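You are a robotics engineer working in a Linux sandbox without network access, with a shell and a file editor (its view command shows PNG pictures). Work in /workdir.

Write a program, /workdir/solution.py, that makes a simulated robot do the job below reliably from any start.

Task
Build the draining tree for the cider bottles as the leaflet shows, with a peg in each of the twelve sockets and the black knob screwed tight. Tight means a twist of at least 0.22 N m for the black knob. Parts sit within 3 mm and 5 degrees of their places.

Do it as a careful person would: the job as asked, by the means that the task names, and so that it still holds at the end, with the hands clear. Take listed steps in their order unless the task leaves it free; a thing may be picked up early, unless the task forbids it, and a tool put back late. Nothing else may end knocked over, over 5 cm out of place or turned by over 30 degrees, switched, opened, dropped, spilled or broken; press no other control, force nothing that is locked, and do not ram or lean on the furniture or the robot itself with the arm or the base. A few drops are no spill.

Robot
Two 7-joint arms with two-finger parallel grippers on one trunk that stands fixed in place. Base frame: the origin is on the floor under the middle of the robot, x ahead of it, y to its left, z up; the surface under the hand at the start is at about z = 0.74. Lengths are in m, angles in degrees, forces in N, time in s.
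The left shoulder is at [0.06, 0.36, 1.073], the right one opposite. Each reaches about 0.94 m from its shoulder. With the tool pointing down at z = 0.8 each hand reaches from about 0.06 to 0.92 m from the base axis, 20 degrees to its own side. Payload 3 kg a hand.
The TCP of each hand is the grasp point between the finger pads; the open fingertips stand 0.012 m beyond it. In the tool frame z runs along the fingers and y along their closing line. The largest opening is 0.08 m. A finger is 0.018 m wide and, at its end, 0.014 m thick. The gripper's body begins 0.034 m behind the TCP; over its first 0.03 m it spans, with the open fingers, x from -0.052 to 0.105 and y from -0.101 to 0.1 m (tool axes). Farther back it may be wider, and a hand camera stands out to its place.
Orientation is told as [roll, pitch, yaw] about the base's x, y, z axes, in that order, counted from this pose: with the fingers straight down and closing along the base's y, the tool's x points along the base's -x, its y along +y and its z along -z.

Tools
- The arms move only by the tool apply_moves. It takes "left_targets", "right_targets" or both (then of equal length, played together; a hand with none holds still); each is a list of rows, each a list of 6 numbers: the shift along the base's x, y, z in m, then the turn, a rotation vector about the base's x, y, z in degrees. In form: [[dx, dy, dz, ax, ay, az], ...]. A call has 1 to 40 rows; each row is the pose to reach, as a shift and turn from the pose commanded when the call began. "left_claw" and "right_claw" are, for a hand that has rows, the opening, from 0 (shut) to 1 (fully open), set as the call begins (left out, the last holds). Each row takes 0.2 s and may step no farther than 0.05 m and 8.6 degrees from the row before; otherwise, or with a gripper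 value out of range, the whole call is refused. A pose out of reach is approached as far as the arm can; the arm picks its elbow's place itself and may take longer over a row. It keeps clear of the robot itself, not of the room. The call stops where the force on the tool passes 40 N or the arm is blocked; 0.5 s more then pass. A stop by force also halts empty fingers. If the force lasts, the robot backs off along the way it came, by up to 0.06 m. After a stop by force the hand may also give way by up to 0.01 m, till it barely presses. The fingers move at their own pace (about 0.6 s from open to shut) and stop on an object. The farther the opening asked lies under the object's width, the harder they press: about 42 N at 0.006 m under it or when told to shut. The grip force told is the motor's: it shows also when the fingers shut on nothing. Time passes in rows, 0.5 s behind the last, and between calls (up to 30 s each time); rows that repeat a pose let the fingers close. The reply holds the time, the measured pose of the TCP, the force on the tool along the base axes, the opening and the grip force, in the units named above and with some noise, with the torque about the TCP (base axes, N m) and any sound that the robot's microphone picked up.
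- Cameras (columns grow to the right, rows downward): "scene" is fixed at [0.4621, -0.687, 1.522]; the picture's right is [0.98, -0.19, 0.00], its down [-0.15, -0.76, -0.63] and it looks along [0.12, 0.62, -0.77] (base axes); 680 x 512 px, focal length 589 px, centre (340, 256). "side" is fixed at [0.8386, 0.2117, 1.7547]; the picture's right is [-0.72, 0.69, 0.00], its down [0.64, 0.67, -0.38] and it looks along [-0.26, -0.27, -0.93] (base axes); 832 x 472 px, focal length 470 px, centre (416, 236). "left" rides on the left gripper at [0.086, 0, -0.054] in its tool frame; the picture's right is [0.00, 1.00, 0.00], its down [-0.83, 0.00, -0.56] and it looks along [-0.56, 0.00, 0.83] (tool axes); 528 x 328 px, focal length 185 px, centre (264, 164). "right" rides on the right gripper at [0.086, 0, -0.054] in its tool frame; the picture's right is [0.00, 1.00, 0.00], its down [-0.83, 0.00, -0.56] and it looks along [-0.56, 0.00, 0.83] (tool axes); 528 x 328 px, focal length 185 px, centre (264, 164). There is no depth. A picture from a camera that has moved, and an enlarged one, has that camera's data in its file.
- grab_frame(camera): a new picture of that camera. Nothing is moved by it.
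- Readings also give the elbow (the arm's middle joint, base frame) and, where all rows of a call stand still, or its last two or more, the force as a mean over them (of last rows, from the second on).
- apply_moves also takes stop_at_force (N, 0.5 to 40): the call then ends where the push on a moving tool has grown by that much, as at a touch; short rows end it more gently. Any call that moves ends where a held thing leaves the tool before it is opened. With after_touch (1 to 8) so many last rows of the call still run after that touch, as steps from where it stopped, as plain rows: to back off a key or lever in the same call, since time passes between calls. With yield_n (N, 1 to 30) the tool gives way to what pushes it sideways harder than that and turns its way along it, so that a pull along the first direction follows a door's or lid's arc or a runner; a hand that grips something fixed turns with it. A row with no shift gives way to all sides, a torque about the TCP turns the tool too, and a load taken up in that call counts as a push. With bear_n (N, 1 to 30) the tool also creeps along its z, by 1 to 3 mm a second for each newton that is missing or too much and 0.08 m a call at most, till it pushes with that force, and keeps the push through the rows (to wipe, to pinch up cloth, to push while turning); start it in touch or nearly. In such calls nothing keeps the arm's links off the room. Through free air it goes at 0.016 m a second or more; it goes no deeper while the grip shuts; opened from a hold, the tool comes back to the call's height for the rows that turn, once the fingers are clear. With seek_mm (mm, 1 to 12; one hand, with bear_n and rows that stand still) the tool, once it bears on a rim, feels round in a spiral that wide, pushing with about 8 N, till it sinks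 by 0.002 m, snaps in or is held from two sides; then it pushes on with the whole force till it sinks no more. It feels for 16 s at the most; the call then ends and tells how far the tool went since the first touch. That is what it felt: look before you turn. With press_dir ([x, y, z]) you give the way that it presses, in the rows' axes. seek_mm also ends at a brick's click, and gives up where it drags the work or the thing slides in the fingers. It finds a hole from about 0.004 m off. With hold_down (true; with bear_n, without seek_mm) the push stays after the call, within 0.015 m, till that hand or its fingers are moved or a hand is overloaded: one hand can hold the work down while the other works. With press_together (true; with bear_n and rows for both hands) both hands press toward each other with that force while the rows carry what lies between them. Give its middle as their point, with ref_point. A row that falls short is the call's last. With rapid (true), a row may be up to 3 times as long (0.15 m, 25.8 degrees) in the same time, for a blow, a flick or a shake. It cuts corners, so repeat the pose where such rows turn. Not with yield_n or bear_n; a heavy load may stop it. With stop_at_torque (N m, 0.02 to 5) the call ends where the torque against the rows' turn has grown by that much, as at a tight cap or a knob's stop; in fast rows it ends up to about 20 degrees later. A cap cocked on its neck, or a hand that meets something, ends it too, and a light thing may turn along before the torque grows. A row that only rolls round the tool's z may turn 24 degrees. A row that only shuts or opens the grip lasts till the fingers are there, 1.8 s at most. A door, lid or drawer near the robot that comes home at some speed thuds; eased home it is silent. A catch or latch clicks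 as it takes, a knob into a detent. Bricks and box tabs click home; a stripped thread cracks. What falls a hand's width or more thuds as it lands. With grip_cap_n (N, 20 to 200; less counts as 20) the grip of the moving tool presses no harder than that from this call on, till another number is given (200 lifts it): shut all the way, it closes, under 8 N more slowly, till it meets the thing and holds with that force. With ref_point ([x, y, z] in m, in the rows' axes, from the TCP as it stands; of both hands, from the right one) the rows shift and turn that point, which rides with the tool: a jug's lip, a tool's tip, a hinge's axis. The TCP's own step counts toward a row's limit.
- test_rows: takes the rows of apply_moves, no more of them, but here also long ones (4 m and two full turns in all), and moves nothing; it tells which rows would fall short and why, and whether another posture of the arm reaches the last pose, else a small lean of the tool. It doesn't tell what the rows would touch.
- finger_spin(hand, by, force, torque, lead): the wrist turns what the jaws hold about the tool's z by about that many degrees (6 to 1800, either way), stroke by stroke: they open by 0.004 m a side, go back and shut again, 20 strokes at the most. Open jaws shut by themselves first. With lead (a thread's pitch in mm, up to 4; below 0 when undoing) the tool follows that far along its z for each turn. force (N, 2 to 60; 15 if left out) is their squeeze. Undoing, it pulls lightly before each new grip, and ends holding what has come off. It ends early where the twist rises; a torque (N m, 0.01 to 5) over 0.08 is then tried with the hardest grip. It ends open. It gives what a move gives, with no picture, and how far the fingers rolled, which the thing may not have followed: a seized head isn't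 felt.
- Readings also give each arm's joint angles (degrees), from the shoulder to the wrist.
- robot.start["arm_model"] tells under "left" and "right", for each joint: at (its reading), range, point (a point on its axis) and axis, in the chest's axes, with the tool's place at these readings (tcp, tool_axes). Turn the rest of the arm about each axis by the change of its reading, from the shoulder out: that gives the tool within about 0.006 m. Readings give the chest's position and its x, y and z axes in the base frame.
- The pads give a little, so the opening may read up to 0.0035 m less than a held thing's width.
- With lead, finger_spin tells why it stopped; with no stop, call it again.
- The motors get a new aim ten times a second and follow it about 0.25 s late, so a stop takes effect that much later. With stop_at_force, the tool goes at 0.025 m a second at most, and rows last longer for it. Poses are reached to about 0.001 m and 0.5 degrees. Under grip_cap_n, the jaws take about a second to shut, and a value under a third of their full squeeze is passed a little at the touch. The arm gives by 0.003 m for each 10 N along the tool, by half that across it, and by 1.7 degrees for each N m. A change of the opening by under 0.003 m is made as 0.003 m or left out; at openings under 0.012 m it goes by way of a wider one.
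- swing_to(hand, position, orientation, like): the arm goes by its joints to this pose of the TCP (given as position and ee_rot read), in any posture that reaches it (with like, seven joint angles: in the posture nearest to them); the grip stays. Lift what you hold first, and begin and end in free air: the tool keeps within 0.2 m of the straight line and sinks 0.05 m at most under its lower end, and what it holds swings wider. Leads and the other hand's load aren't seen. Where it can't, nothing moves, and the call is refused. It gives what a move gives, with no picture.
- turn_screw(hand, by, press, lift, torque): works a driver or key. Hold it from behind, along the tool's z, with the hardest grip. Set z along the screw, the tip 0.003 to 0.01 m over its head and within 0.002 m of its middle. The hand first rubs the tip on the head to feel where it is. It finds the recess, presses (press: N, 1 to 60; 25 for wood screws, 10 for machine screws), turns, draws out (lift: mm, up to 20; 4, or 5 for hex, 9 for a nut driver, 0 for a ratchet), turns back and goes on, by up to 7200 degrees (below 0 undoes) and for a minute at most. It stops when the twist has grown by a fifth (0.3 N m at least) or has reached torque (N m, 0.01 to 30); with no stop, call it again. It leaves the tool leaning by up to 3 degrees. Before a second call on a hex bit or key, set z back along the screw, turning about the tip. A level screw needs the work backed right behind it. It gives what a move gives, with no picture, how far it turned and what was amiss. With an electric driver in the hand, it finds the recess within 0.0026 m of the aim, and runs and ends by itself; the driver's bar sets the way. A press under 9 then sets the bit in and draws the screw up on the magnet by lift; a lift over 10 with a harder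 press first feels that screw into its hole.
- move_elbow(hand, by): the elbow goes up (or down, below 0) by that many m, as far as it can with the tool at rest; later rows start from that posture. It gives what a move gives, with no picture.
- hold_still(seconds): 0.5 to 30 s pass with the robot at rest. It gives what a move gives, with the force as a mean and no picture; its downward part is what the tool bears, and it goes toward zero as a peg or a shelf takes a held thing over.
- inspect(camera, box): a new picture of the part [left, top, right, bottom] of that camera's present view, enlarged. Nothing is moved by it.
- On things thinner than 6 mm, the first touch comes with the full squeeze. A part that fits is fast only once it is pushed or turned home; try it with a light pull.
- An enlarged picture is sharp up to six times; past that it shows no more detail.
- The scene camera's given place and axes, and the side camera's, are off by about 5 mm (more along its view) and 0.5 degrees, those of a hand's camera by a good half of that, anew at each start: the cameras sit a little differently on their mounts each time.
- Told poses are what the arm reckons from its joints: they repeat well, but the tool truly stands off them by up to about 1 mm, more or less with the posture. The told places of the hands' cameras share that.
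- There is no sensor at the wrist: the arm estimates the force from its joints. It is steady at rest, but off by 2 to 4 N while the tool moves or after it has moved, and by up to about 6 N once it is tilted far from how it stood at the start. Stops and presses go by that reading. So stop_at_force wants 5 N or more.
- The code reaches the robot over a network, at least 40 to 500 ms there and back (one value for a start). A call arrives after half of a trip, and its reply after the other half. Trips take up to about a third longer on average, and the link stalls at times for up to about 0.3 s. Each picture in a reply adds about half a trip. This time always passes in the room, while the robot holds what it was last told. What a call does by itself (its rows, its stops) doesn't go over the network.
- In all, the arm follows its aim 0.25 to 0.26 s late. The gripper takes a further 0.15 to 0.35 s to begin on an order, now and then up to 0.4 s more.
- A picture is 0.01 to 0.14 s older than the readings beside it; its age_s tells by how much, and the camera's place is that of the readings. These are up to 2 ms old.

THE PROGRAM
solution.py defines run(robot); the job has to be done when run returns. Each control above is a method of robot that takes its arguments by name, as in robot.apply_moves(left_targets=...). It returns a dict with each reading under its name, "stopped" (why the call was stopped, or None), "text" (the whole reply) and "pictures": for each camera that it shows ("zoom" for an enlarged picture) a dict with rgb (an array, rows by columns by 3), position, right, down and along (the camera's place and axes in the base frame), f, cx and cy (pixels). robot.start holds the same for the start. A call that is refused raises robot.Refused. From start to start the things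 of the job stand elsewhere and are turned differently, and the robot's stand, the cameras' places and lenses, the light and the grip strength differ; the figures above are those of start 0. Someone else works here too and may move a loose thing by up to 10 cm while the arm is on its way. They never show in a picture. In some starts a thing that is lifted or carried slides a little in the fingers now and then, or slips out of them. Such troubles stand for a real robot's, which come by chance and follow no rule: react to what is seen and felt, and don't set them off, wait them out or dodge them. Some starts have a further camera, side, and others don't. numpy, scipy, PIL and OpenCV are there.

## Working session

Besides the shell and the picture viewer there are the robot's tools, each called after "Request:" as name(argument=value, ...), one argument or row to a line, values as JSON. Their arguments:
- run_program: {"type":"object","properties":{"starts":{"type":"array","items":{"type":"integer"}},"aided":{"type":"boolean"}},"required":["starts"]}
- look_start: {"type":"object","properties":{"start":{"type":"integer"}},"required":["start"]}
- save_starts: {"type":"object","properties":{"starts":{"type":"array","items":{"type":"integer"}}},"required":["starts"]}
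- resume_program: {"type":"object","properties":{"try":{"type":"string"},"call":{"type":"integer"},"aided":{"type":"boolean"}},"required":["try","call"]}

Start 0 reads:
time_s: 0.0
left_position: [0.5602, 0.123, 1.0886]
left_ee_rot: [0.0, -0.1, 0.0]
left_ft_force: [0.0, 0.0, 0.0]
left_wrist_torque: [0.0, 0.0, 0.0]
left_finger_gap: 0.08
left_grasp_force: 0.1
left_joint angles: [20.9, 0.2, 4.4, 115.6, 0.0, 64.1, 25.4]
left_elbow: [0.1361, 0.3241, 1.3889]
right_position: [0.4452, -0.2576, 1.0138]
right_ee_rot: [0.0, 0.0, -0.1]
right_ft_force: [0.0, 0.0, 0.0]
right_wrist_torque: [0.0, 0.0, 0.0]
right_finger_gap: 0.08
right_grasp_force: 0.0
right_joint angles: [9.5, -21.8, 5.4, 150.5, 2.6, 51.3, 12.9]
right_elbow: [0.0181, -0.3589, 1.397]
chest position: [-0.0002, 0.0, 1.0731]
chest axes: [[1.0, -0.0004, 0.0], [0.0004, 1.0, 0.0], [0.0, 0.0, 1.0]]
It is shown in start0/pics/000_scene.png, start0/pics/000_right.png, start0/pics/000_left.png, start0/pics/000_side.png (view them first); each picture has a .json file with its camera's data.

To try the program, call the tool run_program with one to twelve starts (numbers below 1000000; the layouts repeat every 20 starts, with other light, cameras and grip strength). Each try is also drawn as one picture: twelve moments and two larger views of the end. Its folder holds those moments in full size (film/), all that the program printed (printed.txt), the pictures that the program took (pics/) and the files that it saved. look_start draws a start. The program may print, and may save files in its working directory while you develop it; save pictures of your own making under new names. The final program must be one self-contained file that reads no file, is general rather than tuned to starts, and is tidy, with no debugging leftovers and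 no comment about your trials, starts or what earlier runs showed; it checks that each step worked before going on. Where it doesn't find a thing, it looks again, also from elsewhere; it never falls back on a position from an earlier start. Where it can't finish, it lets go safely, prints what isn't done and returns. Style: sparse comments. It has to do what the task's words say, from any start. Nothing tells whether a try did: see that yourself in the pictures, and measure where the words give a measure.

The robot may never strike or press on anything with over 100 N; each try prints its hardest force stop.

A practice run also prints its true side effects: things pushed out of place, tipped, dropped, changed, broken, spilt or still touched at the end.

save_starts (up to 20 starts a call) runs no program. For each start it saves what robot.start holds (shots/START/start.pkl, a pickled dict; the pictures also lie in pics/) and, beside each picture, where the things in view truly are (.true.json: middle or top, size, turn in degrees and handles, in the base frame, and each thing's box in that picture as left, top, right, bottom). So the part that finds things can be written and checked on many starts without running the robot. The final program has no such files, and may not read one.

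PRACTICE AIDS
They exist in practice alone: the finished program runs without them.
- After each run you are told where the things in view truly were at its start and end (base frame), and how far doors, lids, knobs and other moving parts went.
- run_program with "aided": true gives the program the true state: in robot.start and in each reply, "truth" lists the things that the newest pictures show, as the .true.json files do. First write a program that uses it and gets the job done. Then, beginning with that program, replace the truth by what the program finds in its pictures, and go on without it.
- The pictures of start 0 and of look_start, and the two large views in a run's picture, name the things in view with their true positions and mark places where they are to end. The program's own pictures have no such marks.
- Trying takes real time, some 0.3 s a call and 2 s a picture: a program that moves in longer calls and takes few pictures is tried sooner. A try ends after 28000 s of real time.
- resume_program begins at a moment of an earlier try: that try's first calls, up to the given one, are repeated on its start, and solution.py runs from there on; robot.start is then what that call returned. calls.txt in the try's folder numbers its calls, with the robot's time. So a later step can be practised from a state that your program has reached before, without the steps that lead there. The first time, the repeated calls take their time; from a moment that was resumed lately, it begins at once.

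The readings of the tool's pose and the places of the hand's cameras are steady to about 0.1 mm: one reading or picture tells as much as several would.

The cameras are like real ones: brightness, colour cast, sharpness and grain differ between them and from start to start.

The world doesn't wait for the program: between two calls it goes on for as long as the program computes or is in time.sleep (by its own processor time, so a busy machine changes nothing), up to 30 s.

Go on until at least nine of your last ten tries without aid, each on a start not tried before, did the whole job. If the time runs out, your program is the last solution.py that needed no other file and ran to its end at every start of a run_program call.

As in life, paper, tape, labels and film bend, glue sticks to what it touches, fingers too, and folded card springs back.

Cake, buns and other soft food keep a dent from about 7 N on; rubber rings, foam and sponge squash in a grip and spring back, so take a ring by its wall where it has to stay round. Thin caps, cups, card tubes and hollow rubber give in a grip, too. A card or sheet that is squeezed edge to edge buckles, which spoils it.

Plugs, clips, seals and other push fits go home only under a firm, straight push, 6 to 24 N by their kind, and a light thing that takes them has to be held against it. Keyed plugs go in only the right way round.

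```bash
cd /workdir; ls -laR . | head -50; cat start0/pics/*.json; nproc; free -g; python3 --version; python3 -c "import cv2, scipy, numpy; print(cv2.__version__, scipy.__version__, numpy.__version__)"; pip list 2>/dev/null
```

```text
.:
total 16
drwxr-xr-x  4 agent agent 4096 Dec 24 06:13 .
drwxr-xr-x 22 root  root  4096 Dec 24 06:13 ..
drwxr-xr-x  2 agent agent 4096 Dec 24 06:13 pics
drwxr-xr-x  3 agent agent 4096 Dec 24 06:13 start0

./pics:
total 8
drwxr-xr-x 2 agent agent 4096 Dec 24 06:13 .
drwxr-xr-x 4 agent agent 4096 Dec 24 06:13 ..

./start0:
total 12
drwxr-xr-x 3 agent agent 4096 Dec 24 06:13 .
drwxr-xr-x 4 agent agent 4096 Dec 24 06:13 ..
drwxr-xr-x 2 agent agent 4096 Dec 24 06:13 pics

./start0/pics:
total 1716
drwxr-xr-x 2 agent agent   4096 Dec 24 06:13 .
drwxr-xr-x 3 agent agent   4096 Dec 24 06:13 ..
-rw-r--r-- 1 agent agent    196 Jan  1  1970 000_left.json
-rw-r--r-- 1 agent agent 247189 Jan  1  1970 000_left.png
-rw-r--r-- 1 agent agent    197 Jan  1  1970 000_right.json
-rw-r--r-- 1 agent agent 284234 Jan  1  1970 000_right.png
-rw-r--r-- 1 agent agent    194 Jan  1  1970 000_scene.json
-rw-r--r-- 1 agent agent 554322 Jan  1  1970 000_scene.png
-rw-r--r-- 1 agent agent    198 Jan  1  1970 000_side.json
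-rw-r--r-- 1 agent agent 635780 Jan  1  1970 000_side.png
{"position": [0.4763, 0.1225, 1.1421], "right": [-0.0012, 1.0, -0.0007], "down": [0.8273, 0.0013, 0.5617], "along": [0.5617, 0.0002, -0.8273], "f": 185.1, "cx": 264.0, "cy": 164.0, "age_s": 0.036}{"position": [0.3588, -0.2583, 1.0682], "right": [-0.0004, 1.0, -0.0012], "down": [0.8283, 0.0009, 0.5603], "along": [0.5603, -0.0007, -0.8283], "f": 185.1, "cx": 264.0, "cy": 164.0, "age_s": 0.03}{"position": [0.4621, -0.687, 1.522], "right": [0.982, -0.189, 0.0], "down": [-0.1465, -0.7608, -0.6323], "along": [0.1195, 0.6209, -0.7748], "f": 589.3, "cx": 340.0, "cy": 256.0, "age_s": 0.02}{"position": [0.8386, 0.2117, 1.7547], "right": [-0.7195, 0.6945, 0.0], "down": [0.6434, 0.6665, -0.3765], "along": [-0.2615, -0.2709, -0.9264], "f": 470.0, "cx": 416.0, "cy": 236.0, "age_s": 0.045}2
               total        used        free      shared  buff/cache   available
Mem:               3           0           3           0           0           3
Swap:              0           0           0
Python 3.13.15
4.12.0 1.16.1 2.3.5
```

View /workdir/start0/pics/000_scene.png

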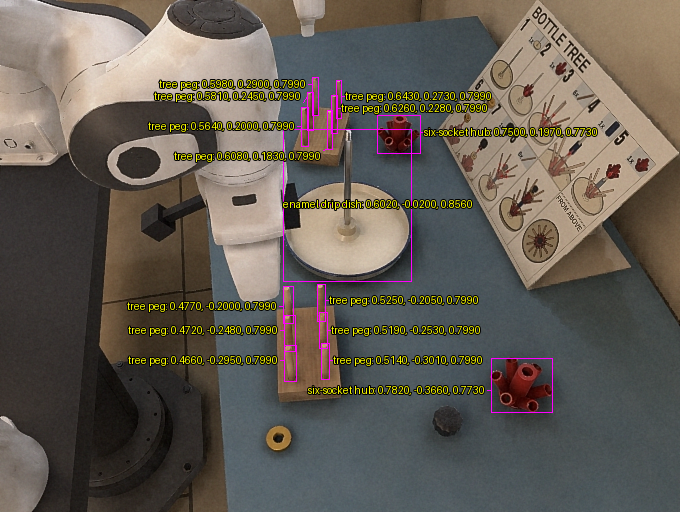

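View /workdir/start0/pics/000_side.png

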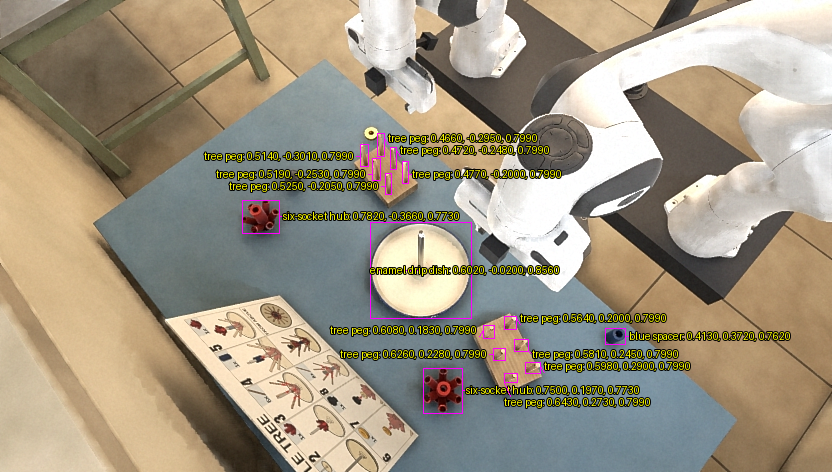

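View /workdir/start0/pics/000_left.png

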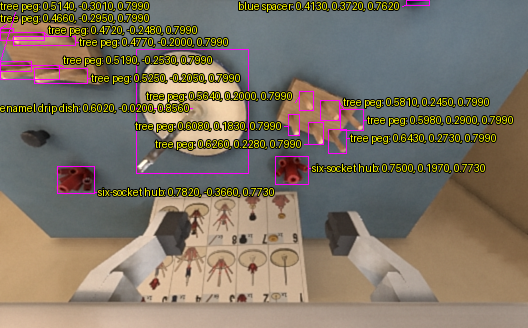

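View /workdir/start0/pics/000_right.png

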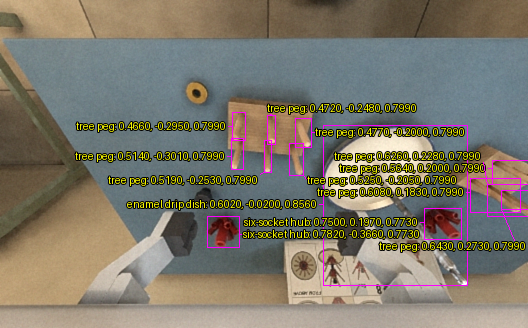

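Request:
save_starts(
  starts=[0,1,2,3,4,5,6,7,8,9,10,11,12,13,14,15,16,17,18,19],
)

```text
shots/0: start.pkl, pics/000_scene.true.json, pics/000_right.true.json, pics/000_left.true.json, pics/000_side.true.json
shots/1: start.pkl, pics/000_scene.true.json, pics/000_right.true.json, pics/000_left.true.json, pics/000_side.true.json
shots/2: start.pkl, pics/000_scene.true.json, pics/000_right.true.json, pics/000_left.true.json, pics/000_side.true.json
shots/3: start.pkl, pics/000_scene.true.json, pics/000_right.true.json, pics/000_left.true.json, pics/000_side.true.json
shots/4: start.pkl, pics/000_scene.true.json, pics/000_right.true.json, pics/000_left.true.json, pics/000_side.true.json
shots/5: start.pkl, pics/000_scene.true.json, pics/000_right.true.json, pics/000_left.true.json, pics/000_side.true.json
shots/6: start.pkl, pics/000_scene.true.json, pics/000_right.true.json, pics/000_left.true.json, pics/000_side.true.json
shots/7: start.pkl, pics/000_scene.true.json, pics/000_right.true.json, pics/000_left.true.json, pics/000_side.true.json
shots/8: start.pkl, pics/000_scene.true.json, pics/000_right.true.json, pics/000_left.true.json, pics/000_side.true.json
shots/9: start.pkl, pics/000_scene.true.json, pics/000_right.true.json, pics/000_left.true.json, pics/000_side.true.json
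shots/10: start.pkl, pics/000_scene.true.json, pics/000_right.true.json, pics/000_left.true.json, pics/000_side.true.json
shots/11: start.pkl, pics/000_scene.true.json, pics/000_right.true.json, pics/000_left.true.json, pics/000_side.true.json
shots/12: start.pkl, pics/000_scene.true.json, pics/000_right.true.json, pics/000_left.true.json, pics/000_side.true.json
shots/13: start.pkl, pics/000_scene.true.json, pics/000_right.true.json, pics/000_left.true.json, pics/000_side.true.json
shots/14: start.pkl, pics/000_scene.true.json, pics/000_right.true.json, pics/000_left.true.json, pics/000_side.true.json
shots/15: start.pkl, pics/000_scene.true.json, pics/000_right.true.json, pics/000_left.true.json, pics/000_side.true.json
shots/16: start.pkl, pics/000_scene.true.json, pics/000_right.true.json, pics/000_left.true.json, pics/000_side.true.json
shots/17: start.pkl, pics/000_scene.true.json, pics/000_right.true.json, pics/000_left.true.json, pics/000_side.true.json
shots/18: start.pkl, pics/000_scene.true.json, pics/000_right.true.json, pics/000_left.true.json, pics/000_side.true.json
shots/19: start.pkl, pics/000_scene.true.json, pics/000_right.true.json, pics/000_left.true.json, pics/000_side.true.json
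```

```bash
cd /workdir; ls -la shots/0 shots/0/pics; cat shots/0/pics/000_scene.true.json; echo; cat shots/0/pics/000_side.true.json; python3 -c "
import pickle
s=pickle.load(open('shots/0/start.pkl','rb'))
for k,v in s.items():
    if k=='pictures':
        for c,p in v.items(): print(c,{a:(b if a!='rgb' else b.shape) for a,b in p.items()})
    else: print(k,repr(v))
"
```

```text
shots/0:
total 3204
drwxr-xr-x  3 agent agent    4096 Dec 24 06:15 .
drwxr-xr-x 22 agent agent    4096 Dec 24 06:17 ..
drwxr-xr-x  2 agent agent    4096 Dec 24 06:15 pics
-rw-r--r--  1 agent agent 3266698 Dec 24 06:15 start.pkl

shots/0/pics:
total 1708
drwxr-xr-x 2 agent agent   4096 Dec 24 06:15 .
drwxr-xr-x 3 agent agent   4096 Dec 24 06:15 ..
-rw-r--r-- 1 agent agent    196 Jan  1  1970 000_left.json
-rw-r--r-- 1 agent agent 229058 Jan  1  1970 000_left.png
-rw-r--r-- 1 agent agent   2701 Jan  1  1970 000_left.true.json
-rw-r--r-- 1 agent agent    197 Jan  1  1970 000_right.json
-rw-r--r-- 1 agent agent 281379 Jan  1  1970 000_right.png
-rw-r--r-- 1 agent agent   2650 Jan  1  1970 000_right.true.json
-rw-r--r-- 1 agent agent    194 Jan  1  1970 000_scene.json
-rw-r--r-- 1 agent agent 555541 Jan  1  1970 000_scene.png
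-rw-r--r-- 1 agent agent   2704 Jan  1  1970 000_scene.true.json
-rw-r--r-- 1 agent agent    198 Jan  1  1970 000_side.json
-rw-r--r-- 1 agent agent 635070 Jan  1  1970 000_side.png
-rw-r--r-- 1 agent agent   2737 Jan  1  1970 000_side.true.json
{"time_s": 0.0, "things": [{"name": "enamel drip dish", "centre": [0.602, -0.02, 0.856], "size": [0.222, 0.222, 0.232], "yaw": -72.0, "tilt": 0, "foot_top_z": [0.74, 0.972], "box": [283, 129, 411, 281]}, {"name": "six-socket hub", "centre": [0.75, 0.197, 0.773], "size": [0.086, 0.077, 0.066], "yaw": 104.0, "tilt": 0, "foot_top_z": [0.74, 0.806], "box": [377, 115, 420, 153]}, {"name": "tree peg", "centre": [0.598, 0.29, 0.799], "size": [0.01, 0.01, 0.11], "yaw": -111.0, "tilt": 0, "foot_top_z": [0.744, 0.854], "box": [312, 77, 318, 115]}, {"name": "tree peg", "centre": [0.581, 0.245, 0.799], "size": [0.01, 0.01, 0.11], "yaw": -111.0, "tilt": 0, "foot_top_z": [0.744, 0.854], "box": [307, 92, 313, 130]}, {"name": "tree peg", "centre": [0.564, 0.2, 0.799], "size": [0.01, 0.01, 0.11], "yaw": -111.0, "tilt": 0, "foot_top_z": [0.744, 0.854], "box": [301, 107, 308, 146]}, {"name": "tree peg", "centre": [0.643, 0.273, 0.799], "size": [0.01, 0.01, 0.11], "yaw": -111.0, "tilt": 0, "foot_top_z": [0.744, 0.854], "box": [336, 80, 341, 118]}, {"name": "tree peg", "centre": [0.626, 0.228, 0.799], "size": [0.01, 0.01, 0.11], "yaw": -111.0, "tilt": 0, "foot_top_z": [0.744, 0.854], "box": [331, 95, 337, 133]}, {"name": "tree peg", "centre": [0.608, 0.183, 0.799], "size": [0.01, 0.01, 0.11], "yaw": -111.0, "tilt": 0, "foot_top_z": [0.744, 0.854], "box": [327, 110, 332, 149]}, {"name": "six-socket hub", "centre": [0.782, -0.366, 0.773], "size": [0.086, 0.077, 0.066], "yaw": 152.0, "tilt": 0, "foot_top_z": [0.74, 0.806], "box": [491, 358, 552, 412]},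 {"name": "tree peg", "centre": [0.477, -0.2, 0.799], "size": [0.01, 0.01, 0.11], "yaw": -96.0, "tilt": 0, "foot_top_z": [0.744, 0.854], "box": [283, 286, 293, 323]}, {"name": "tree peg", "centre": [0.472, -0.248, 0.799], "size": [0.01, 0.01, 0.11], "yaw": -96.0, "tilt": 0, "foot_top_z": [0.744, 0.854], "box": [284, 315, 295, 351]}, {"name": "tree peg", "centre": [0.466, -0.295, 0.799], "size": [0.01, 0.01, 0.11], "yaw": -96.0, "tilt": 0, "foot_top_z": [0.744, 0.854], "box": [284, 345, 296, 381]}, {"name": "tree peg", "centre": [0.525, -0.205, 0.799], "size": [0.01, 0.01, 0.11], "yaw": -96.0, "tilt": 0, "foot_top_z": [0.744, 0.854], "box": [317, 284, 325, 321]}, {"name": "tree peg", "centre": [0.519, -0.253, 0.799], "size": [0.01, 0.01, 0.11], "yaw": -96.0, "tilt": 0, "foot_top_z": [0.744, 0.854], "box": [319, 312, 327, 348]}, {"name": "tree peg", "centre": [0.514, -0.301, 0.799], "size": [0.01, 0.01, 0.11], "yaw": -96.0, "tilt": 0, "foot_top_z": [0.744, 0.854], "box": [321, 343, 329, 379]}, {"name": "blue spacer", "centre": [0.413, 0.372, 0.762], "size": [0.026, 0.025, 0.045], "yaw": 160.0, "tilt": 0, "foot_top_z": [0.74, 0.785]}]}
{"time_s": 0.0, "things": [{"name": "enamel drip dish", "centre": [0.602, -0.02, 0.856], "size": [0.222, 0.222, 0.232], "yaw": -72.0, "tilt": 0, "foot_top_z": [0.74, 0.972], "box": [370, 222, 471, 318]}, {"name": "six-socket hub", "centre": [0.75, 0.197, 0.773], "size": [0.086, 0.077, 0.066], "yaw": 104.0, "tilt": 0, "foot_top_z": [0.74, 0.806], "box": [423, 368, 462, 413]}, {"name": "tree peg", "centre": [0.598, 0.29, 0.799], "size": [0.01, 0.01, 0.11], "yaw": -111.0, "tilt": 0, "foot_top_z": [0.744, 0.854], "box": [525, 362, 540, 373]}, {"name": "tree peg", "centre": [0.581, 0.245, 0.799], "size": [0.01, 0.01, 0.11], "yaw": -111.0, "tilt":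 0, "foot_top_z": [0.744, 0.854], "box": [514, 339, 528, 351]}, {"name": "tree peg", "centre": [0.564, 0.2, 0.799], "size": [0.01, 0.01, 0.11], "yaw": -111.0, "tilt": 0, "foot_top_z": [0.744, 0.854], "box": [504, 316, 516, 329]}, {"name": "tree peg", "centre": [0.643, 0.273, 0.799], "size": [0.01, 0.01, 0.11], "yaw": -111.0, "tilt": 0, "foot_top_z": [0.744, 0.854], "box": [504, 373, 517, 382]}, {"name": "tree peg", "centre": [0.626, 0.228, 0.799], "size": [0.01, 0.01, 0.11], "yaw": -111.0, "tilt": 0, "foot_top_z": [0.744, 0.854], "box": [493, 348, 505, 360]}, {"name": "tree peg", "centre": [0.608, 0.183, 0.799], "size": [0.01, 0.01, 0.11], "yaw": -111.0, "tilt": 0, "foot_top_z": [0.744, 0.854], "box": [483, 325, 494, 338]}, {"name": "six-socket hub", "centre": [0.782, -0.366, 0.773], "size": [0.086, 0.077, 0.066], "yaw": 152.0, "tilt": 0, "foot_top_z": [0.74, 0.806], "box": [242, 200, 279, 233]}, {"name": "tree peg", "centre": [0.477, -0.2, 0.799], "size": [0.01, 0.01, 0.11], "yaw": -96.0, "tilt": 0, "foot_top_z": [0.744, 0.854], "box": [402, 161, 408, 183]}, {"name": "tree peg", "centre": [0.472, -0.248, 0.799], "size": [0.01, 0.01, 0.11], "yaw": -96.0, "tilt": 0, "foot_top_z": [0.744, 0.854], "box": [390, 147, 396, 169]}, {"name": "tree peg", "centre": [0.466, -0.295, 0.799], "size": [0.01, 0.01, 0.11], "yaw": -96.0, "tilt": 0, "foot_top_z": [0.744, 0.854], "box": [377, 133, 384, 156]}, {"name": "tree peg", "centre": [0.525, -0.205, 0.799], "size": [0.01, 0.01, 0.11], "yaw": -96.0, "tilt": 0, "foot_top_z": [0.744, 0.854], "box": [385, 173, 391, 194]}, {"name": "tree peg", "centre": [0.519, -0.253, 0.799], "size": [0.01, 0.01, 0.11], "yaw": -96.0, "tilt": 0, "foot_top_z": [0.744, 0.854], "box": [372, 158, 380, 180]}, {"name": "tree peg", "centre": [0.514, -0.301, 0.799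], "size": [0.01, 0.01, 0.11], "yaw": -96.0, "tilt": 0, "foot_top_z": [0.744, 0.854], "box": [360, 144, 368, 166]}, {"name": "blue spacer", "centre": [0.413, 0.372, 0.762], "size": [0.026, 0.025, 0.045], "yaw": 160.0, "tilt": 0, "foot_top_z": [0.74, 0.785], "box": [605, 328, 625, 344]}]}stopped None
text 'time_s: 0.0\nleft_position: [0.5602, 0.123, 1.0886]\nleft_ee_rot: [0.0, -0.1, 0.0]\nleft_ft_force: [0.0, 0.0, 0.0]\nleft_wrist_torque: [0.0, 0.0, 0.0]\nleft_finger_gap: 0.08\nleft_grasp_force: 0.1\nleft_joint angles: [20.9, 0.2, 4.4, 115.6, 0.0, 64.1, 25.4]\nleft_elbow: [0.1361, 0.3241, 1.3889]\nright_position: [0.4452, -0.2576, 1.0138]\nright_ee_rot: [0.0, 0.0, -0.1]\nright_ft_force: [0.0, 0.0, 0.0]\nright_wrist_torque: [0.0, 0.0, 0.0]\nright_finger_gap: 0.08\nright_grasp_force: 0.0\nright_joint angles: [9.5, -21.8, 5.4, 150.5, 2.6, 51.3, 12.9]\nright_elbow: [0.0181, -0.3589, 1.397]\nchest position: [-0.0002, 0.0, 1.0731]\nchest axes: [[1.0, -0.0004, 0.0], [0.0004, 1.0, 0.0], [0.0, 0.0, 1.0]]'
time_s 0.0
left_position [0.5602, 0.123, 1.0886]
left_ee_rot [0.0, -0.1, 0.0]
left_ft_force [0.0, 0.0, 0.0]
left_wrist_torque [0.0, 0.0, 0.0]
left_finger_gap 0.08
left_grasp_force 0.1
left_joint angles [20.9, 0.2, 4.4, 115.6, 0.0, 64.1, 25.4]
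left_elbow [0.1361, 0.3241, 1.3889]
right_position [0.4452, -0.2576, 1.0138]
right_ee_rot [0.0, 0.0, -0.1]
right_ft_force [0.0, 0.0, 0.0]
right_wrist_torque [0.0, 0.0, 0.0]
right_finger_gap 0.08
right_grasp_force 0.0
right_joint angles [9.5, -21.8, 5.4, 150.5, 2.6, 51.3, 12.9]
right_elbow [0.0181, -0.3589, 1.397]
chest position [-0.0002, 0.0, 1.0731]
chest axes [[1.0, -0.0004, 0.0], [0.0004, 1.0, 0.0], [0.0, 0.0, 1.0]]
scene {'position': array([ 0.4621, -0.687 ,  1.522 ]), 'right': array([ 0.982, -0.189,  0.   ]), 'down': array([-0.1465, -0.7608, -0.6323]), 'along': array([ 0.1195,  0.6209, -0.7748]), 'f': 589.3, 'cx': 340.0, 'cy': 256.0, 'age_s': 0.02, 'rgb': (512, 680, 3)}
right {'position': array([ 0.3588, -0.2583,  1.0682]), 'right': array([-4.0e-04,  1.0e+00, -1.2e-03]), 'down': array([0.8283, 0.0009, 0.5603]), 'along': array([ 5.603e-01, -7.000e-04, -8.283e-01]), 'f': 185.1, 'cx': 264.0, 'cy': 164.0, 'age_s': 0.03, 'rgb': (328, 528, 3)}
left {'position': array([0.4763, 0.1225, 1.1421]), 'right': array([-1.2e-03,  1.0e+00, -7.0e-04]), 'down': array([0.8273, 0.0013, 0.5617]), 'along': array([ 5.617e-01,  2.000e-04, -8.273e-01]), 'f': 185.1, 'cx': 264.0, 'cy': 164.0, 'age_s': 0.036, 'rgb': (328, 528, 3)}
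side {'position': array([0.8386, 0.2117, 1.7547]), 'right': array([-0.7195,  0.6945,  0.    ]), 'down': array([ 0.6434,  0.6665, -0.3765]), 'along': array([-0.2615, -0.2709, -0.9264]), 'f': 470.0, 'cx': 416.0, 'cy': 236.0, 'age_s': 0.045, 'rgb': (472, 832, 3)}
arm_model {'left': {'at': [20.9, 0.23, 4.44, 115.62, -0.05, 64.1, 25.37], 'range': [[-164.0, 164.0], [-99.0, 99.0], [-164.0, 164.0], [6.0, 174.0], [-164.0, 164.0], [-33.0, 179.0], [-209.0, 119.0]], 'point': [[0.06, 0.36, 0.0], [0.06, 0.36, 0.0], [0.0612, 0.3595, 0.316], [0.1357, 0.3242, 0.3157], [0.4806, 0.1609, 0.2225], [0.4806, 0.1609, 0.2225], [0.5602, 0.1233, 0.1156]], 'axis': [[0.0, 0.0, -1.0], [0.3567, 0.9342, 0.0], [-0.0037, 0.0014, -1.0], [0.4279, 0.9038, -0.0003], [-0.8134, 0.3852, 0.4359], [0.4282, 0.9037, 0.0004], [-0.0011, 0.0001, 1.0]], 'slides': [False, False, False, False, False, False, False], 'tcp': [0.5603, 0.1233, 0.0156], 'tool_axes': [[-1.0, -0.0003, -0.0011], [-0.0003, 1.0, -0.0001], [0.0011, -0.0001, -1.0]]}, 'right': {'at': [9.5, -21.82, 5.38, 150.48, 2.55, 51.32, 12.94], 'range': [[-164.0, 164.0], [-99.0, 99.0], [-164.0, 164.0], [6.0, 174.0], [-164.0, 164.0], [-33.0, 179.0], [-209.0, 119.0]], 'point': [[0.06, -0.36, 0.0], [0.06, -0.36, 0.0], [-0.0558, -0.3794, 0.2934], [0.0181, -0.3592, 0.3239], [0.3596, -0.2772, 0.148], [0.3596, -0.2772, 0.148], [0.4453, -0.2576, 0.0409]], 'axis': [[0.0, 0.0, 1.0], [-0.165, 0.9863, 0.0], [-0.3665, -0.0613, 0.9284], [-0.2502, 0.9676, -0.0349], [0.7605, 0.1741, -0.6255], [-0.2232, 0.9748, -0.0001], [-0.0006, -0.0003, -1.0]], 'slides': [False, False, False, False, False, False, False], 'tcp': [0.4452, -0.2576, -0.0591], 'tool_axes': [[-1.0, 0.0006, 0.0006], [0.0006, 1.0, -0.0003], [-0.0006, -0.0003, -1.0]]}}
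```

```bash
cd /workdir; mkdir -p v; python3 -c "
import pickle, numpy as np, cv2, json
for cam in ['scene','side']:
  for g in range(0,20,4):
    ims=[]
    for i in range(g,g+4):
        s=pickle.load(open(f'shots/{i}/start.pkl','rb'))
        if cam in s['pictures']:
            im=s['pictures'][cam]['rgb'][:,:,::-1].copy()
        else: im=np.zeros((472,832,3),np.uint8)
        im=cv2.copyMakeBorder(im,0,max(0,520-im.shape[0]),0,max(0,840-im.shape[1]),cv2.BORDER_CONSTANT)[:520,:840].copy()
        cv2.putText(im,str(i),(10,30),0,1,(0,255,255),2)
        ims.append(im)
    cv2.imwrite(f'v/{cam}{g}.png',np.vstack([np.hstack(ims[:2]),np.hstack(ims[2:])]))
for i in range(20):
    s=pickle.load(open(f'shots/{i}/start.pkl','rb'))
    print(i,s['left_position'],s['right_position'],s['chest position'],{c:(p['rgb'].shape,p['f']) for c,p in s['pictures'].items()}, s['pictures']['scene']['position'])
    T={}
    for c in s['pictures']:
        for t in json.load(open(f'shots/{i}/pics/000_{c}.true.json'))['things']:
            T[(t['name'],tuple(t['centre']))]=t
    for k,t in sorted(T.items()):
        if t['name']!='tree peg': print('   ',t['name'],t['centre'],t['size'],t['yaw'],t['foot_top_z'])
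    P=np.array([t['centre'] for t in T.values() if t['name']=='tree peg'])
    print('    pegs',len(P),P[P[:,1]>0].mean(0).round(3),P[P[:,1]<0].mean(0).round(3), set((t['yaw'],tuple(t['size'])) for t in T.values() if t['name']=='tree peg'))
"
```

```text
0 [0.5602, 0.123, 1.0886] [0.4452, -0.2576, 1.0138] [-0.0002, 0.0, 1.0731] {'scene': ((512, 680, 3), 589.3), 'right': ((328, 528, 3), 185.1), 'left': ((328, 528, 3), 185.1), 'side': ((472, 832, 3), 470.0)} [ 0.4621 -0.687   1.522 ]
    blue spacer [0.413, 0.372, 0.762] [0.026, 0.025, 0.045] 160.0 [0.74, 0.785]
    enamel drip dish [0.602, -0.02, 0.856] [0.222, 0.222, 0.232] -72.0 [0.74, 0.972]
    six-socket hub [0.75, 0.197, 0.773] [0.086, 0.077, 0.066] 104.0 [0.74, 0.806]
    six-socket hub [0.782, -0.366, 0.773] [0.086, 0.077, 0.066] 152.0 [0.74, 0.806]
    pegs 12 [0.603 0.237 0.799] [ 0.496 -0.25   0.799] {(-96.0, (0.01, 0.01, 0.11)), (-111.0, (0.01, 0.01, 0.11))}
1 [0.6203, 0.157, 1.0918] [0.4837, -0.21, 1.0833] [-0.0, -0.0, 1.0729] {'scene': ((512, 680, 3), 645.2), 'right': ((328, 528, 3), 185.1), 'left': ((328, 528, 3), 185.1), 'side': ((472, 832, 3), 502.4)} [0.1947 0.6583 1.4698]
    blue spacer [0.359, 0.238, 0.762] [0.026, 0.025, 0.045] 32.0 [0.74, 0.785]
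    enamel drip dish [0.5, 0.054, 0.856] [0.222, 0.222, 0.232] -117.0 [0.74, 0.972]
    six-socket hub [0.662, -0.205, 0.773] [0.086, 0.077, 0.066] -22.0 [0.74, 0.806]
    six-socket hub [0.703, 0.317, 0.773] [0.086, 0.077, 0.066] -53.0 [0.74, 0.806]
    pegs 12 [0.555 0.323 0.799] [ 0.511 -0.252  0.799] {(-92.0, (0.01, 0.01, 0.11)), (-89.0, (0.01, 0.01, 0.11))}
2 [0.6329, 0.1245, 1.0506] [0.5413, -0.3931, 1.0403] [-0.0001, 0.0001, 1.0731] {'scene': ((512, 680, 3), 628.9), 'right': ((328, 528, 3), 185.1), 'left': ((328, 528, 3), 185.1), 'side': ((472, 832, 3), 648.4)} [ 1.0867 -0.2553  1.6291]
    blue spacer [0.641, 0.152, 0.762] [0.026, 0.025, 0.045] -111.0 [0.74, 0.785]
    enamel drip dish [0.685, -0.008, 0.856] [0.222, 0.222, 0.232] 98.0 [0.74, 0.972]
    six-socket hub [0.721, -0.198, 0.773] [0.086, 0.077, 0.066] 98.0 [0.74, 0.806]
    six-socket hub [0.828, 0.21, 0.773] [0.086, 0.077, 0.066] -9.0 [0.74, 0.806]
    pegs 12 [0.672 0.294 0.799] [ 0.501 -0.25   0.799] {(-112.0, (0.01, 0.01, 0.11)), (-64.0, (0.01, 0.01, 0.11))}
3 [0.5187, 0.19, 1.0419] [0.5844, -0.313, 1.065] [-0.0001, -0.0001, 1.0728] {'scene': ((512, 680, 3), 625.2), 'right': ((328, 528, 3), 185.1), 'left': ((328, 528, 3), 185.1), 'side': ((472, 832, 3), 493.1)} [ 0.1983 -0.7095  1.3905]
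    blue spacer [0.694, 0.308, 0.762] [0.026, 0.025, 0.045] 50.0 [0.74, 0.785]
    enamel drip dish [0.562, 0.131, 0.856] [0.222, 0.222, 0.232] -10.0 [0.74, 0.972]
    six-socket hub [0.542, 0.391, 0.773] [0.086, 0.077, 0.066] 77.0 [0.74, 0.806]
    six-socket hub [0.543, -0.308, 0.773] [0.086, 0.077, 0.066] -115.0 [0.74, 0.806]
    pegs 12 [0.34  0.357 0.799] [ 0.397 -0.098  0.799] {(-125.0, (0.01, 0.01, 0.11)), (-75.0, (0.01, 0.01, 0.11))}
4 [0.5873, 0.14, 0.9999] [0.4505, -0.357, 1.002] [0.0001, -0.0001, 1.0728] {'scene': ((512, 680, 3), 703.4), 'right': ((328, 528, 3), 185.1), 'left': ((328, 528, 3), 185.1), 'side': ((472, 832, 3), 543.7)} [0.152  0.6172 1.4728]
    blue spacer [0.346, 0.2, 0.762] [0.026, 0.025, 0.045] 34.0 [0.74, 0.785]
    enamel drip dish [0.591, 0.009, 0.856] [0.222, 0.222, 0.232] 117.0 [0.74, 0.972]
    six-socket hub [0.65, -0.35, 0.773] [0.086, 0.077, 0.066] 133.0 [0.74, 0.806]
    six-socket hub [0.714, 0.313, 0.773] [0.086, 0.077, 0.066] 34.0 [0.74, 0.806]
    pegs 12 [0.539 0.303 0.799] [ 0.509 -0.271  0.799] {(-103.0, (0.01, 0.01, 0.11)), (-119.0, (0.01, 0.01, 0.11))}
5 [0.496, 0.2111, 1.0609] [0.5012, -0.1883, 1.0555] [-0.0001, 0.0002, 1.0731] {'scene': ((512, 680, 3), 641.1), 'right': ((328, 528, 3), 185.1), 'left': ((328, 528, 3), 185.1), 'side': ((472, 832, 3), 508.7)} [0.3302 0.7149 1.4654]
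    blue spacer [0.557, 0.305, 0.762] [0.026, 0.025, 0.045] -151.0 [0.74, 0.785]
    enamel drip dish [0.456, 0.111, 0.856] [0.222, 0.222, 0.232] -150.0 [0.74, 0.972]
    six-socket hub [0.604, -0.128, 0.773] [0.086, 0.077, 0.066] 15.0 [0.74, 0.806]
    six-socket hub [0.706, 0.115, 0.773] [0.086, 0.077, 0.066] -120.0 [0.74, 0.806]
    pegs 12 [0.47  0.373 0.799] [ 0.428 -0.148  0.799] {(-103.0, (0.01, 0.01, 0.11)), (-97.0, (0.01, 0.01, 0.11))}
6 [0.5057, 0.2919, 0.9917] [0.5262, -0.1203, 0.9932] [-0.0, -0.0, 1.073] {'scene': ((512, 680, 3), 626.5), 'right': ((328, 528, 3), 185.1), 'left': ((328, 528, 3), 185.1), 'side': ((472, 832, 3), 490.6)} [ 1.0789 -0.035   1.4162]
    blue spacer [0.374, 0.233, 0.762] [0.026, 0.025, 0.045] -134.0 [0.74, 0.785]
    enamel drip dish [0.401, 0.078, 0.856] [0.222, 0.222, 0.232] -91.0 [0.74, 0.972]
    six-socket hub [0.55, 0.385, 0.773] [0.086, 0.077, 0.066] 43.0 [0.74, 0.806]
    six-socket hub [0.608, -0.001, 0.773] [0.086, 0.077, 0.066] -71.0 [0.74, 0.806]
    pegs 12 [0.407 0.381 0.799] [ 0.38  -0.144  0.799] {(-101.0, (0.01, 0.01, 0.11)), (-93.0, (0.01, 0.01, 0.11))}
7 [0.4829, 0.0421, 1.0351] [0.4574, -0.342, 1.0222] [-0.0001, 0.0002, 1.0731] {'scene': ((512, 680, 3), 616.1), 'right': ((328, 528, 3), 185.1), 'left': ((328, 528, 3), 185.1), 'side': ((472, 832, 3), 449.9)} [0.3728 0.6222 1.4584]
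    blue spacer [0.647, 0.153, 0.762] [0.026, 0.025, 0.045] 173.0 [0.74, 0.785]
    enamel drip dish [0.536, -0.038, 0.856] [0.222, 0.222, 0.232] -68.0 [0.74, 0.972]
    six-socket hub [0.328, 0.173, 0.773] [0.086, 0.077, 0.066] 84.0 [0.74, 0.806]
    six-socket hub [0.559, -0.302, 0.773] [0.086, 0.077, 0.066] 51.0 [0.74, 0.806]
    pegs 12 [0.435 0.207 0.799] [ 0.42  -0.272  0.799] {(-90.0, (0.01, 0.01, 0.11)), (-84.0, (0.01, 0.01, 0.11))}
8 [0.5273, 0.2967, 1.0198] [0.5968, -0.1824, 1.0575] [-0.0002, 0.0001, 1.0731] {'scene': ((512, 680, 3), 628.5), 'right': ((328, 528, 3), 185.1), 'left': ((328, 528, 3), 185.1), 'side': ((472, 832, 3), 648.4)} [1.0309 0.6226 1.4108]
    blue spacer [0.591, 0.297, 0.762] [0.026, 0.025, 0.045] 45.0 [0.74, 0.785]
    enamel drip dish [0.54, 0.088, 0.856] [0.222, 0.222, 0.232] -96.0 [0.74, 0.972]
    six-socket hub [0.662, -0.162, 0.773] [0.086, 0.077, 0.066] 65.0 [0.74, 0.806]
    six-socket hub [0.735, 0.121, 0.773] [0.086, 0.077, 0.066] -39.0 [0.74, 0.806]
    pegs 12 [0.467 0.375 0.799] [ 0.512 -0.143  0.799] {(-58.0, (0.01, 0.01, 0.11)), (-57.0, (0.01, 0.01, 0.11))}
9 [0.5386, 0.3762, 0.9979] [0.4802, -0.0724, 1.0277] [0.0, -0.0001, 1.073] {'scene': ((512, 680, 3), 602.9), 'right': ((328, 528, 3), 185.1), 'left': ((328, 528, 3), 185.1), 'side': ((472, 832, 3), 648.4)} [1.1777 0.2046 1.5286]
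    blue spacer [0.555, 0.495, 0.762] [0.026, 0.025, 0.045] 1.0 [0.74, 0.785]
    enamel drip dish [0.469, 0.108, 0.856] [0.222, 0.222, 0.232] -3.0 [0.74, 0.972]
    six-socket hub [0.703, 0.132, 0.773] [0.086, 0.077, 0.066] -69.0 [0.74, 0.806]
    six-socket hub [0.718, 0.279, 0.773] [0.086, 0.077, 0.066] 106.0 [0.74, 0.806]
    pegs 12 [0.492 0.338 0.799] [ 0.473 -0.114  0.799] {(-62.0, (0.01, 0.01, 0.11)), (-72.0, (0.01, 0.01, 0.11))}
10 [0.5539, 0.3249, 1.0013] [0.5409, -0.1569, 1.0635] [0.0001, 0.0001, 1.0732] {'scene': ((512, 680, 3), 703.4), 'right': ((328, 528, 3), 185.1), 'left': ((328, 528, 3), 185.1), 'side': ((472, 832, 3), 528.0)} [-0.0092 -0.8535  1.5048]
    blue spacer [0.409, 0.383, 0.762] [0.026, 0.025, 0.045] -78.0 [0.74, 0.785]
    enamel drip dish [0.525, 0.085, 0.856] [0.222, 0.222, 0.232] -4.0 [0.74, 0.972]
    six-socket hub [0.722, -0.193, 0.773] [0.086, 0.077, 0.066] -15.0 [0.74, 0.806]
    six-socket hub [0.724, 0.225, 0.773] [0.086, 0.077, 0.066] 88.0 [0.74, 0.806]
    pegs 12 [0.5   0.352 0.799] [ 0.462 -0.167  0.799] {(-90.0, (0.01, 0.01, 0.11)), (-78.0, (0.01, 0.01, 0.11))}
11 [0.6493, 0.1277, 1.0009] [0.5831, -0.3584, 1.0163] [0.0001, -0.0001, 1.0731] {'scene': ((512, 680, 3), 703.4), 'right': ((328, 528, 3), 185.1), 'left': ((328, 528, 3), 185.1), 'side': ((472, 832, 3), 417.7)} [-0.0749  1.2091  1.7785]
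    blue spacer [0.579, 0.007, 0.762] [0.026, 0.025, 0.045] 50.0 [0.74, 0.785]
    enamel drip dish [0.75, 0.006, 0.856] [0.222, 0.222, 0.232] 97.0 [0.74, 0.972]
    six-socket hub [0.786, 0.245, 0.773] [0.086, 0.077, 0.066] 136.0 [0.74, 0.806]
    six-socket hub [0.822, -0.233, 0.773] [0.086, 0.077, 0.066] 135.0 [0.74, 0.806]
    pegs 12 [0.525 0.241 0.799] [ 0.551 -0.226  0.799] {(-101.0, (0.01, 0.01, 0.11)), (-119.0, (0.01, 0.01, 0.11))}
12 [0.4974, 0.1731, 1.0102] [0.5227, -0.3026, 1.0711] [-0.0, -0.0, 1.0731] {'scene': ((512, 680, 3), 555.7), 'right': ((328, 528, 3), 185.1), 'left': ((328, 528, 3), 185.1), 'side': ((472, 832, 3), 587.6)} [0.5329 0.5422 1.5324]
    blue spacer [0.499, 0.229, 0.762] [0.026, 0.025, 0.045] -85.0 [0.74, 0.785]
    enamel drip dish [0.668, 0.006, 0.856] [0.222, 0.222, 0.232] -77.0 [0.74, 0.972]
    six-socket hub [0.766, 0.224, 0.773] [0.086, 0.077, 0.066] -7.0 [0.74, 0.806]
    six-socket hub [0.891, -0.266, 0.773] [0.086, 0.077, 0.066] 11.0 [0.74, 0.806]
    pegs 12 [0.591 0.234 0.799] [ 0.637 -0.219  0.799] {(-90.0, (0.01, 0.01, 0.11)), (-81.0, (0.01, 0.01, 0.11))}
13 [0.6117, 0.3285, 1.0106] [0.6642, -0.1849, 1.0456] [0.0, 0.0001, 1.0729] {'scene': ((512, 680, 3), 703.4), 'right': ((328, 528, 3), 185.1), 'left': ((328, 528, 3), 185.1), 'side': ((472, 832, 3), 468.0)} [1.2313 0.5252 1.7685]
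    blue spacer [0.619, 0.453, 0.762] [0.026, 0.025, 0.045] -31.0 [0.74, 0.785]
    enamel drip dish [0.49, 0.119, 0.856] [0.222, 0.222, 0.232] -84.0 [0.74, 0.972]
    six-socket hub [0.329, -0.066, 0.773] [0.086, 0.077, 0.066] 179.0 [0.74, 0.806]
    six-socket hub [0.601, 0.361, 0.773] [0.086, 0.077, 0.066] -170.0 [0.74, 0.806]
    pegs 12 [0.462 0.443 0.799] [ 0.45  -0.128  0.799] {(-59.0, (0.01, 0.01, 0.11)), (-99.0, (0.01, 0.01, 0.11))}
14 [0.51, 0.2989, 1.0155] [0.607, -0.2103, 1.0235] [-0.0002, -0.0, 1.0729] {'scene': ((512, 680, 3), 581.9), 'right': ((328, 528, 3), 185.1), 'left': ((328, 528, 3), 185.1), 'side': ((472, 832, 3), 648.4)} [ 1.2605 -0.0519  1.5419]
    blue spacer [0.733, 0.553, 0.762] [0.026, 0.025, 0.045] 51.0 [0.74, 0.785]
    enamel drip dish [0.562, 0.185, 0.856] [0.222, 0.222, 0.232] -92.0 [0.74, 0.972]
    six-socket hub [0.747, -0.03, 0.773] [0.086, 0.077, 0.066] -112.0 [0.74, 0.806]
    six-socket hub [0.758, 0.161, 0.773] [0.086, 0.077, 0.066] 48.0 [0.74, 0.806]
    pegs 12 [0.59  0.408 0.799] [ 0.504 -0.06   0.799] {(-111.0, (0.01, 0.01, 0.11)), (-51.0, (0.01, 0.01, 0.11))}
15 [0.4806, 0.0632, 1.027] [0.4967, -0.4067, 1.0914] [-0.0001, -0.0001, 1.0729] {'scene': ((512, 680, 3), 562.4), 'right': ((328, 528, 3), 185.1), 'left': ((328, 528, 3), 185.1), 'side': ((472, 832, 3), 611.7)} [ 1.0712 -0.1727  1.6518]
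    blue spacer [0.651, 0.366, 0.762] [0.026, 0.025, 0.045] -78.0 [0.74, 0.785]
    enamel drip dish [0.527, 0.006, 0.856] [0.222, 0.222, 0.232] 39.0 [0.74, 0.972]
    six-socket hub [0.573, -0.46, 0.773] [0.086, 0.077, 0.066] 152.0 [0.74, 0.806]
    six-socket hub [0.605, 0.236, 0.773] [0.086, 0.077, 0.066] 69.0 [0.74, 0.806]
    pegs 12 [0.466 0.295 0.799] [ 0.5   -0.298  0.799] {(-102.0, (0.01, 0.01, 0.11)), (-69.0, (0.01, 0.01, 0.11))}
16 [0.6005, 0.3438, 1.0733] [0.5308, -0.1666, 1.0853] [-0.0, -0.0004, 1.073] {'scene': ((512, 680, 3), 703.4), 'right': ((328, 528, 3), 185.1), 'left': ((328, 528, 3), 185.1), 'side': ((472, 832, 3), 412.2)} [1.1978 0.0353 1.9179]
    blue spacer [0.621, 0.516, 0.762] [0.026, 0.025, 0.045] 170.0 [0.74, 0.785]
    enamel drip dish [0.568, 0.127, 0.856] [0.222, 0.222, 0.232] -94.0 [0.74, 0.972]
    six-socket hub [0.605, -0.059, 0.773] [0.086, 0.077, 0.066] 105.0 [0.74, 0.806]
    six-socket hub [0.714, 0.343, 0.773] [0.086, 0.077, 0.066] -92.0 [0.74, 0.806]
    pegs 12 [0.587 0.372 0.799] [ 0.415 -0.118  0.799] {(-87.0, (0.01, 0.01, 0.11)), (-98.0, (0.01, 0.01, 0.11))}
17 [0.5287, 0.1386, 1.0304] [0.4904, -0.2558, 1.0288] [-0.0001, 0.0, 1.0729] {'scene': ((512, 680, 3), 616.4), 'right': ((328, 528, 3), 185.1), 'left': ((328, 528, 3), 185.1), 'side': ((472, 832, 3), 487.6)} [0.2924 0.7439 1.3604]
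    blue spacer [0.415, 0.317, 0.762] [0.026, 0.025, 0.045] -28.0 [0.74, 0.785]
    enamel drip dish [0.621, 0.054, 0.856] [0.222, 0.222, 0.232] 78.0 [0.74, 0.972]
    six-socket hub [0.344, 0.196, 0.773] [0.086, 0.077, 0.066] 44.0 [0.74, 0.806]
    six-socket hub [0.645, -0.311, 0.773] [0.086, 0.077, 0.066] -158.0 [0.74, 0.806]
    pegs 12 [0.563 0.356 0.799] [ 0.397 -0.145  0.799] {(-88.0, (0.01, 0.01, 0.11)), (-95.0, (0.01, 0.01, 0.11))}
18 [0.6251, 0.2295, 1.0136] [0.5094, -0.183, 1.0058] [-0.0, 0.0001, 1.0729] {'scene': ((512, 680, 3), 636.2), 'right': ((328, 528, 3), 185.1), 'left': ((328, 528, 3), 185.1), 'side': ((472, 832, 3), 648.4)} [0.0878 0.7368 1.4799]
    blue spacer [0.419, 0.471, 0.762] [0.026, 0.025, 0.045] 148.0 [0.74, 0.785]
    enamel drip dish [0.441, 0.064, 0.856] [0.222, 0.222, 0.232] 94.0 [0.74, 0.972]
    six-socket hub [0.633, 0.466, 0.773] [0.086, 0.077, 0.066] -127.0 [0.74, 0.806]
    six-socket hub [0.667, 0.004, 0.773] [0.086, 0.077, 0.066] -56.0 [0.74, 0.806]
    pegs 12 [0.456 0.294 0.799] [ 0.475 -0.183  0.799] {(-81.0, (0.01, 0.01, 0.11)), (-102.0, (0.01, 0.01, 0.11))}
19 [0.5668, 0.2174, 1.0508] [0.5221, -0.2025, 1.0672] [-0.0001, 0.0002, 1.0729] {'scene': ((512, 680, 3), 703.4), 'right': ((328, 528, 3), 185.1), 'left': ((328, 528, 3), 185.1), 'side': ((472, 832, 3), 547.4)} [ 0.0582 -0.9713  1.6108]
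    blue spacer [0.667, 0.485, 0.762] [0.026, 0.025, 0.045] 110.0 [0.74, 0.785]
    enamel drip dish [0.473, 0.097, 0.856] [0.222, 0.222, 0.232] -106.0 [0.74, 0.972]
    six-socket hub [0.576, -0.121, 0.773] [0.086, 0.077, 0.066] -103.0 [0.74, 0.806]
    six-socket hub [0.636, 0.324, 0.773] [0.086, 0.077, 0.066] 134.0 [0.74, 0.806]
    pegs 12 [0.434 0.37  0.799] [ 0.353 -0.171  0.799] {(-104.0, (0.01, 0.01, 0.11)), (-115.0, (0.01, 0.01, 0.11))}
```

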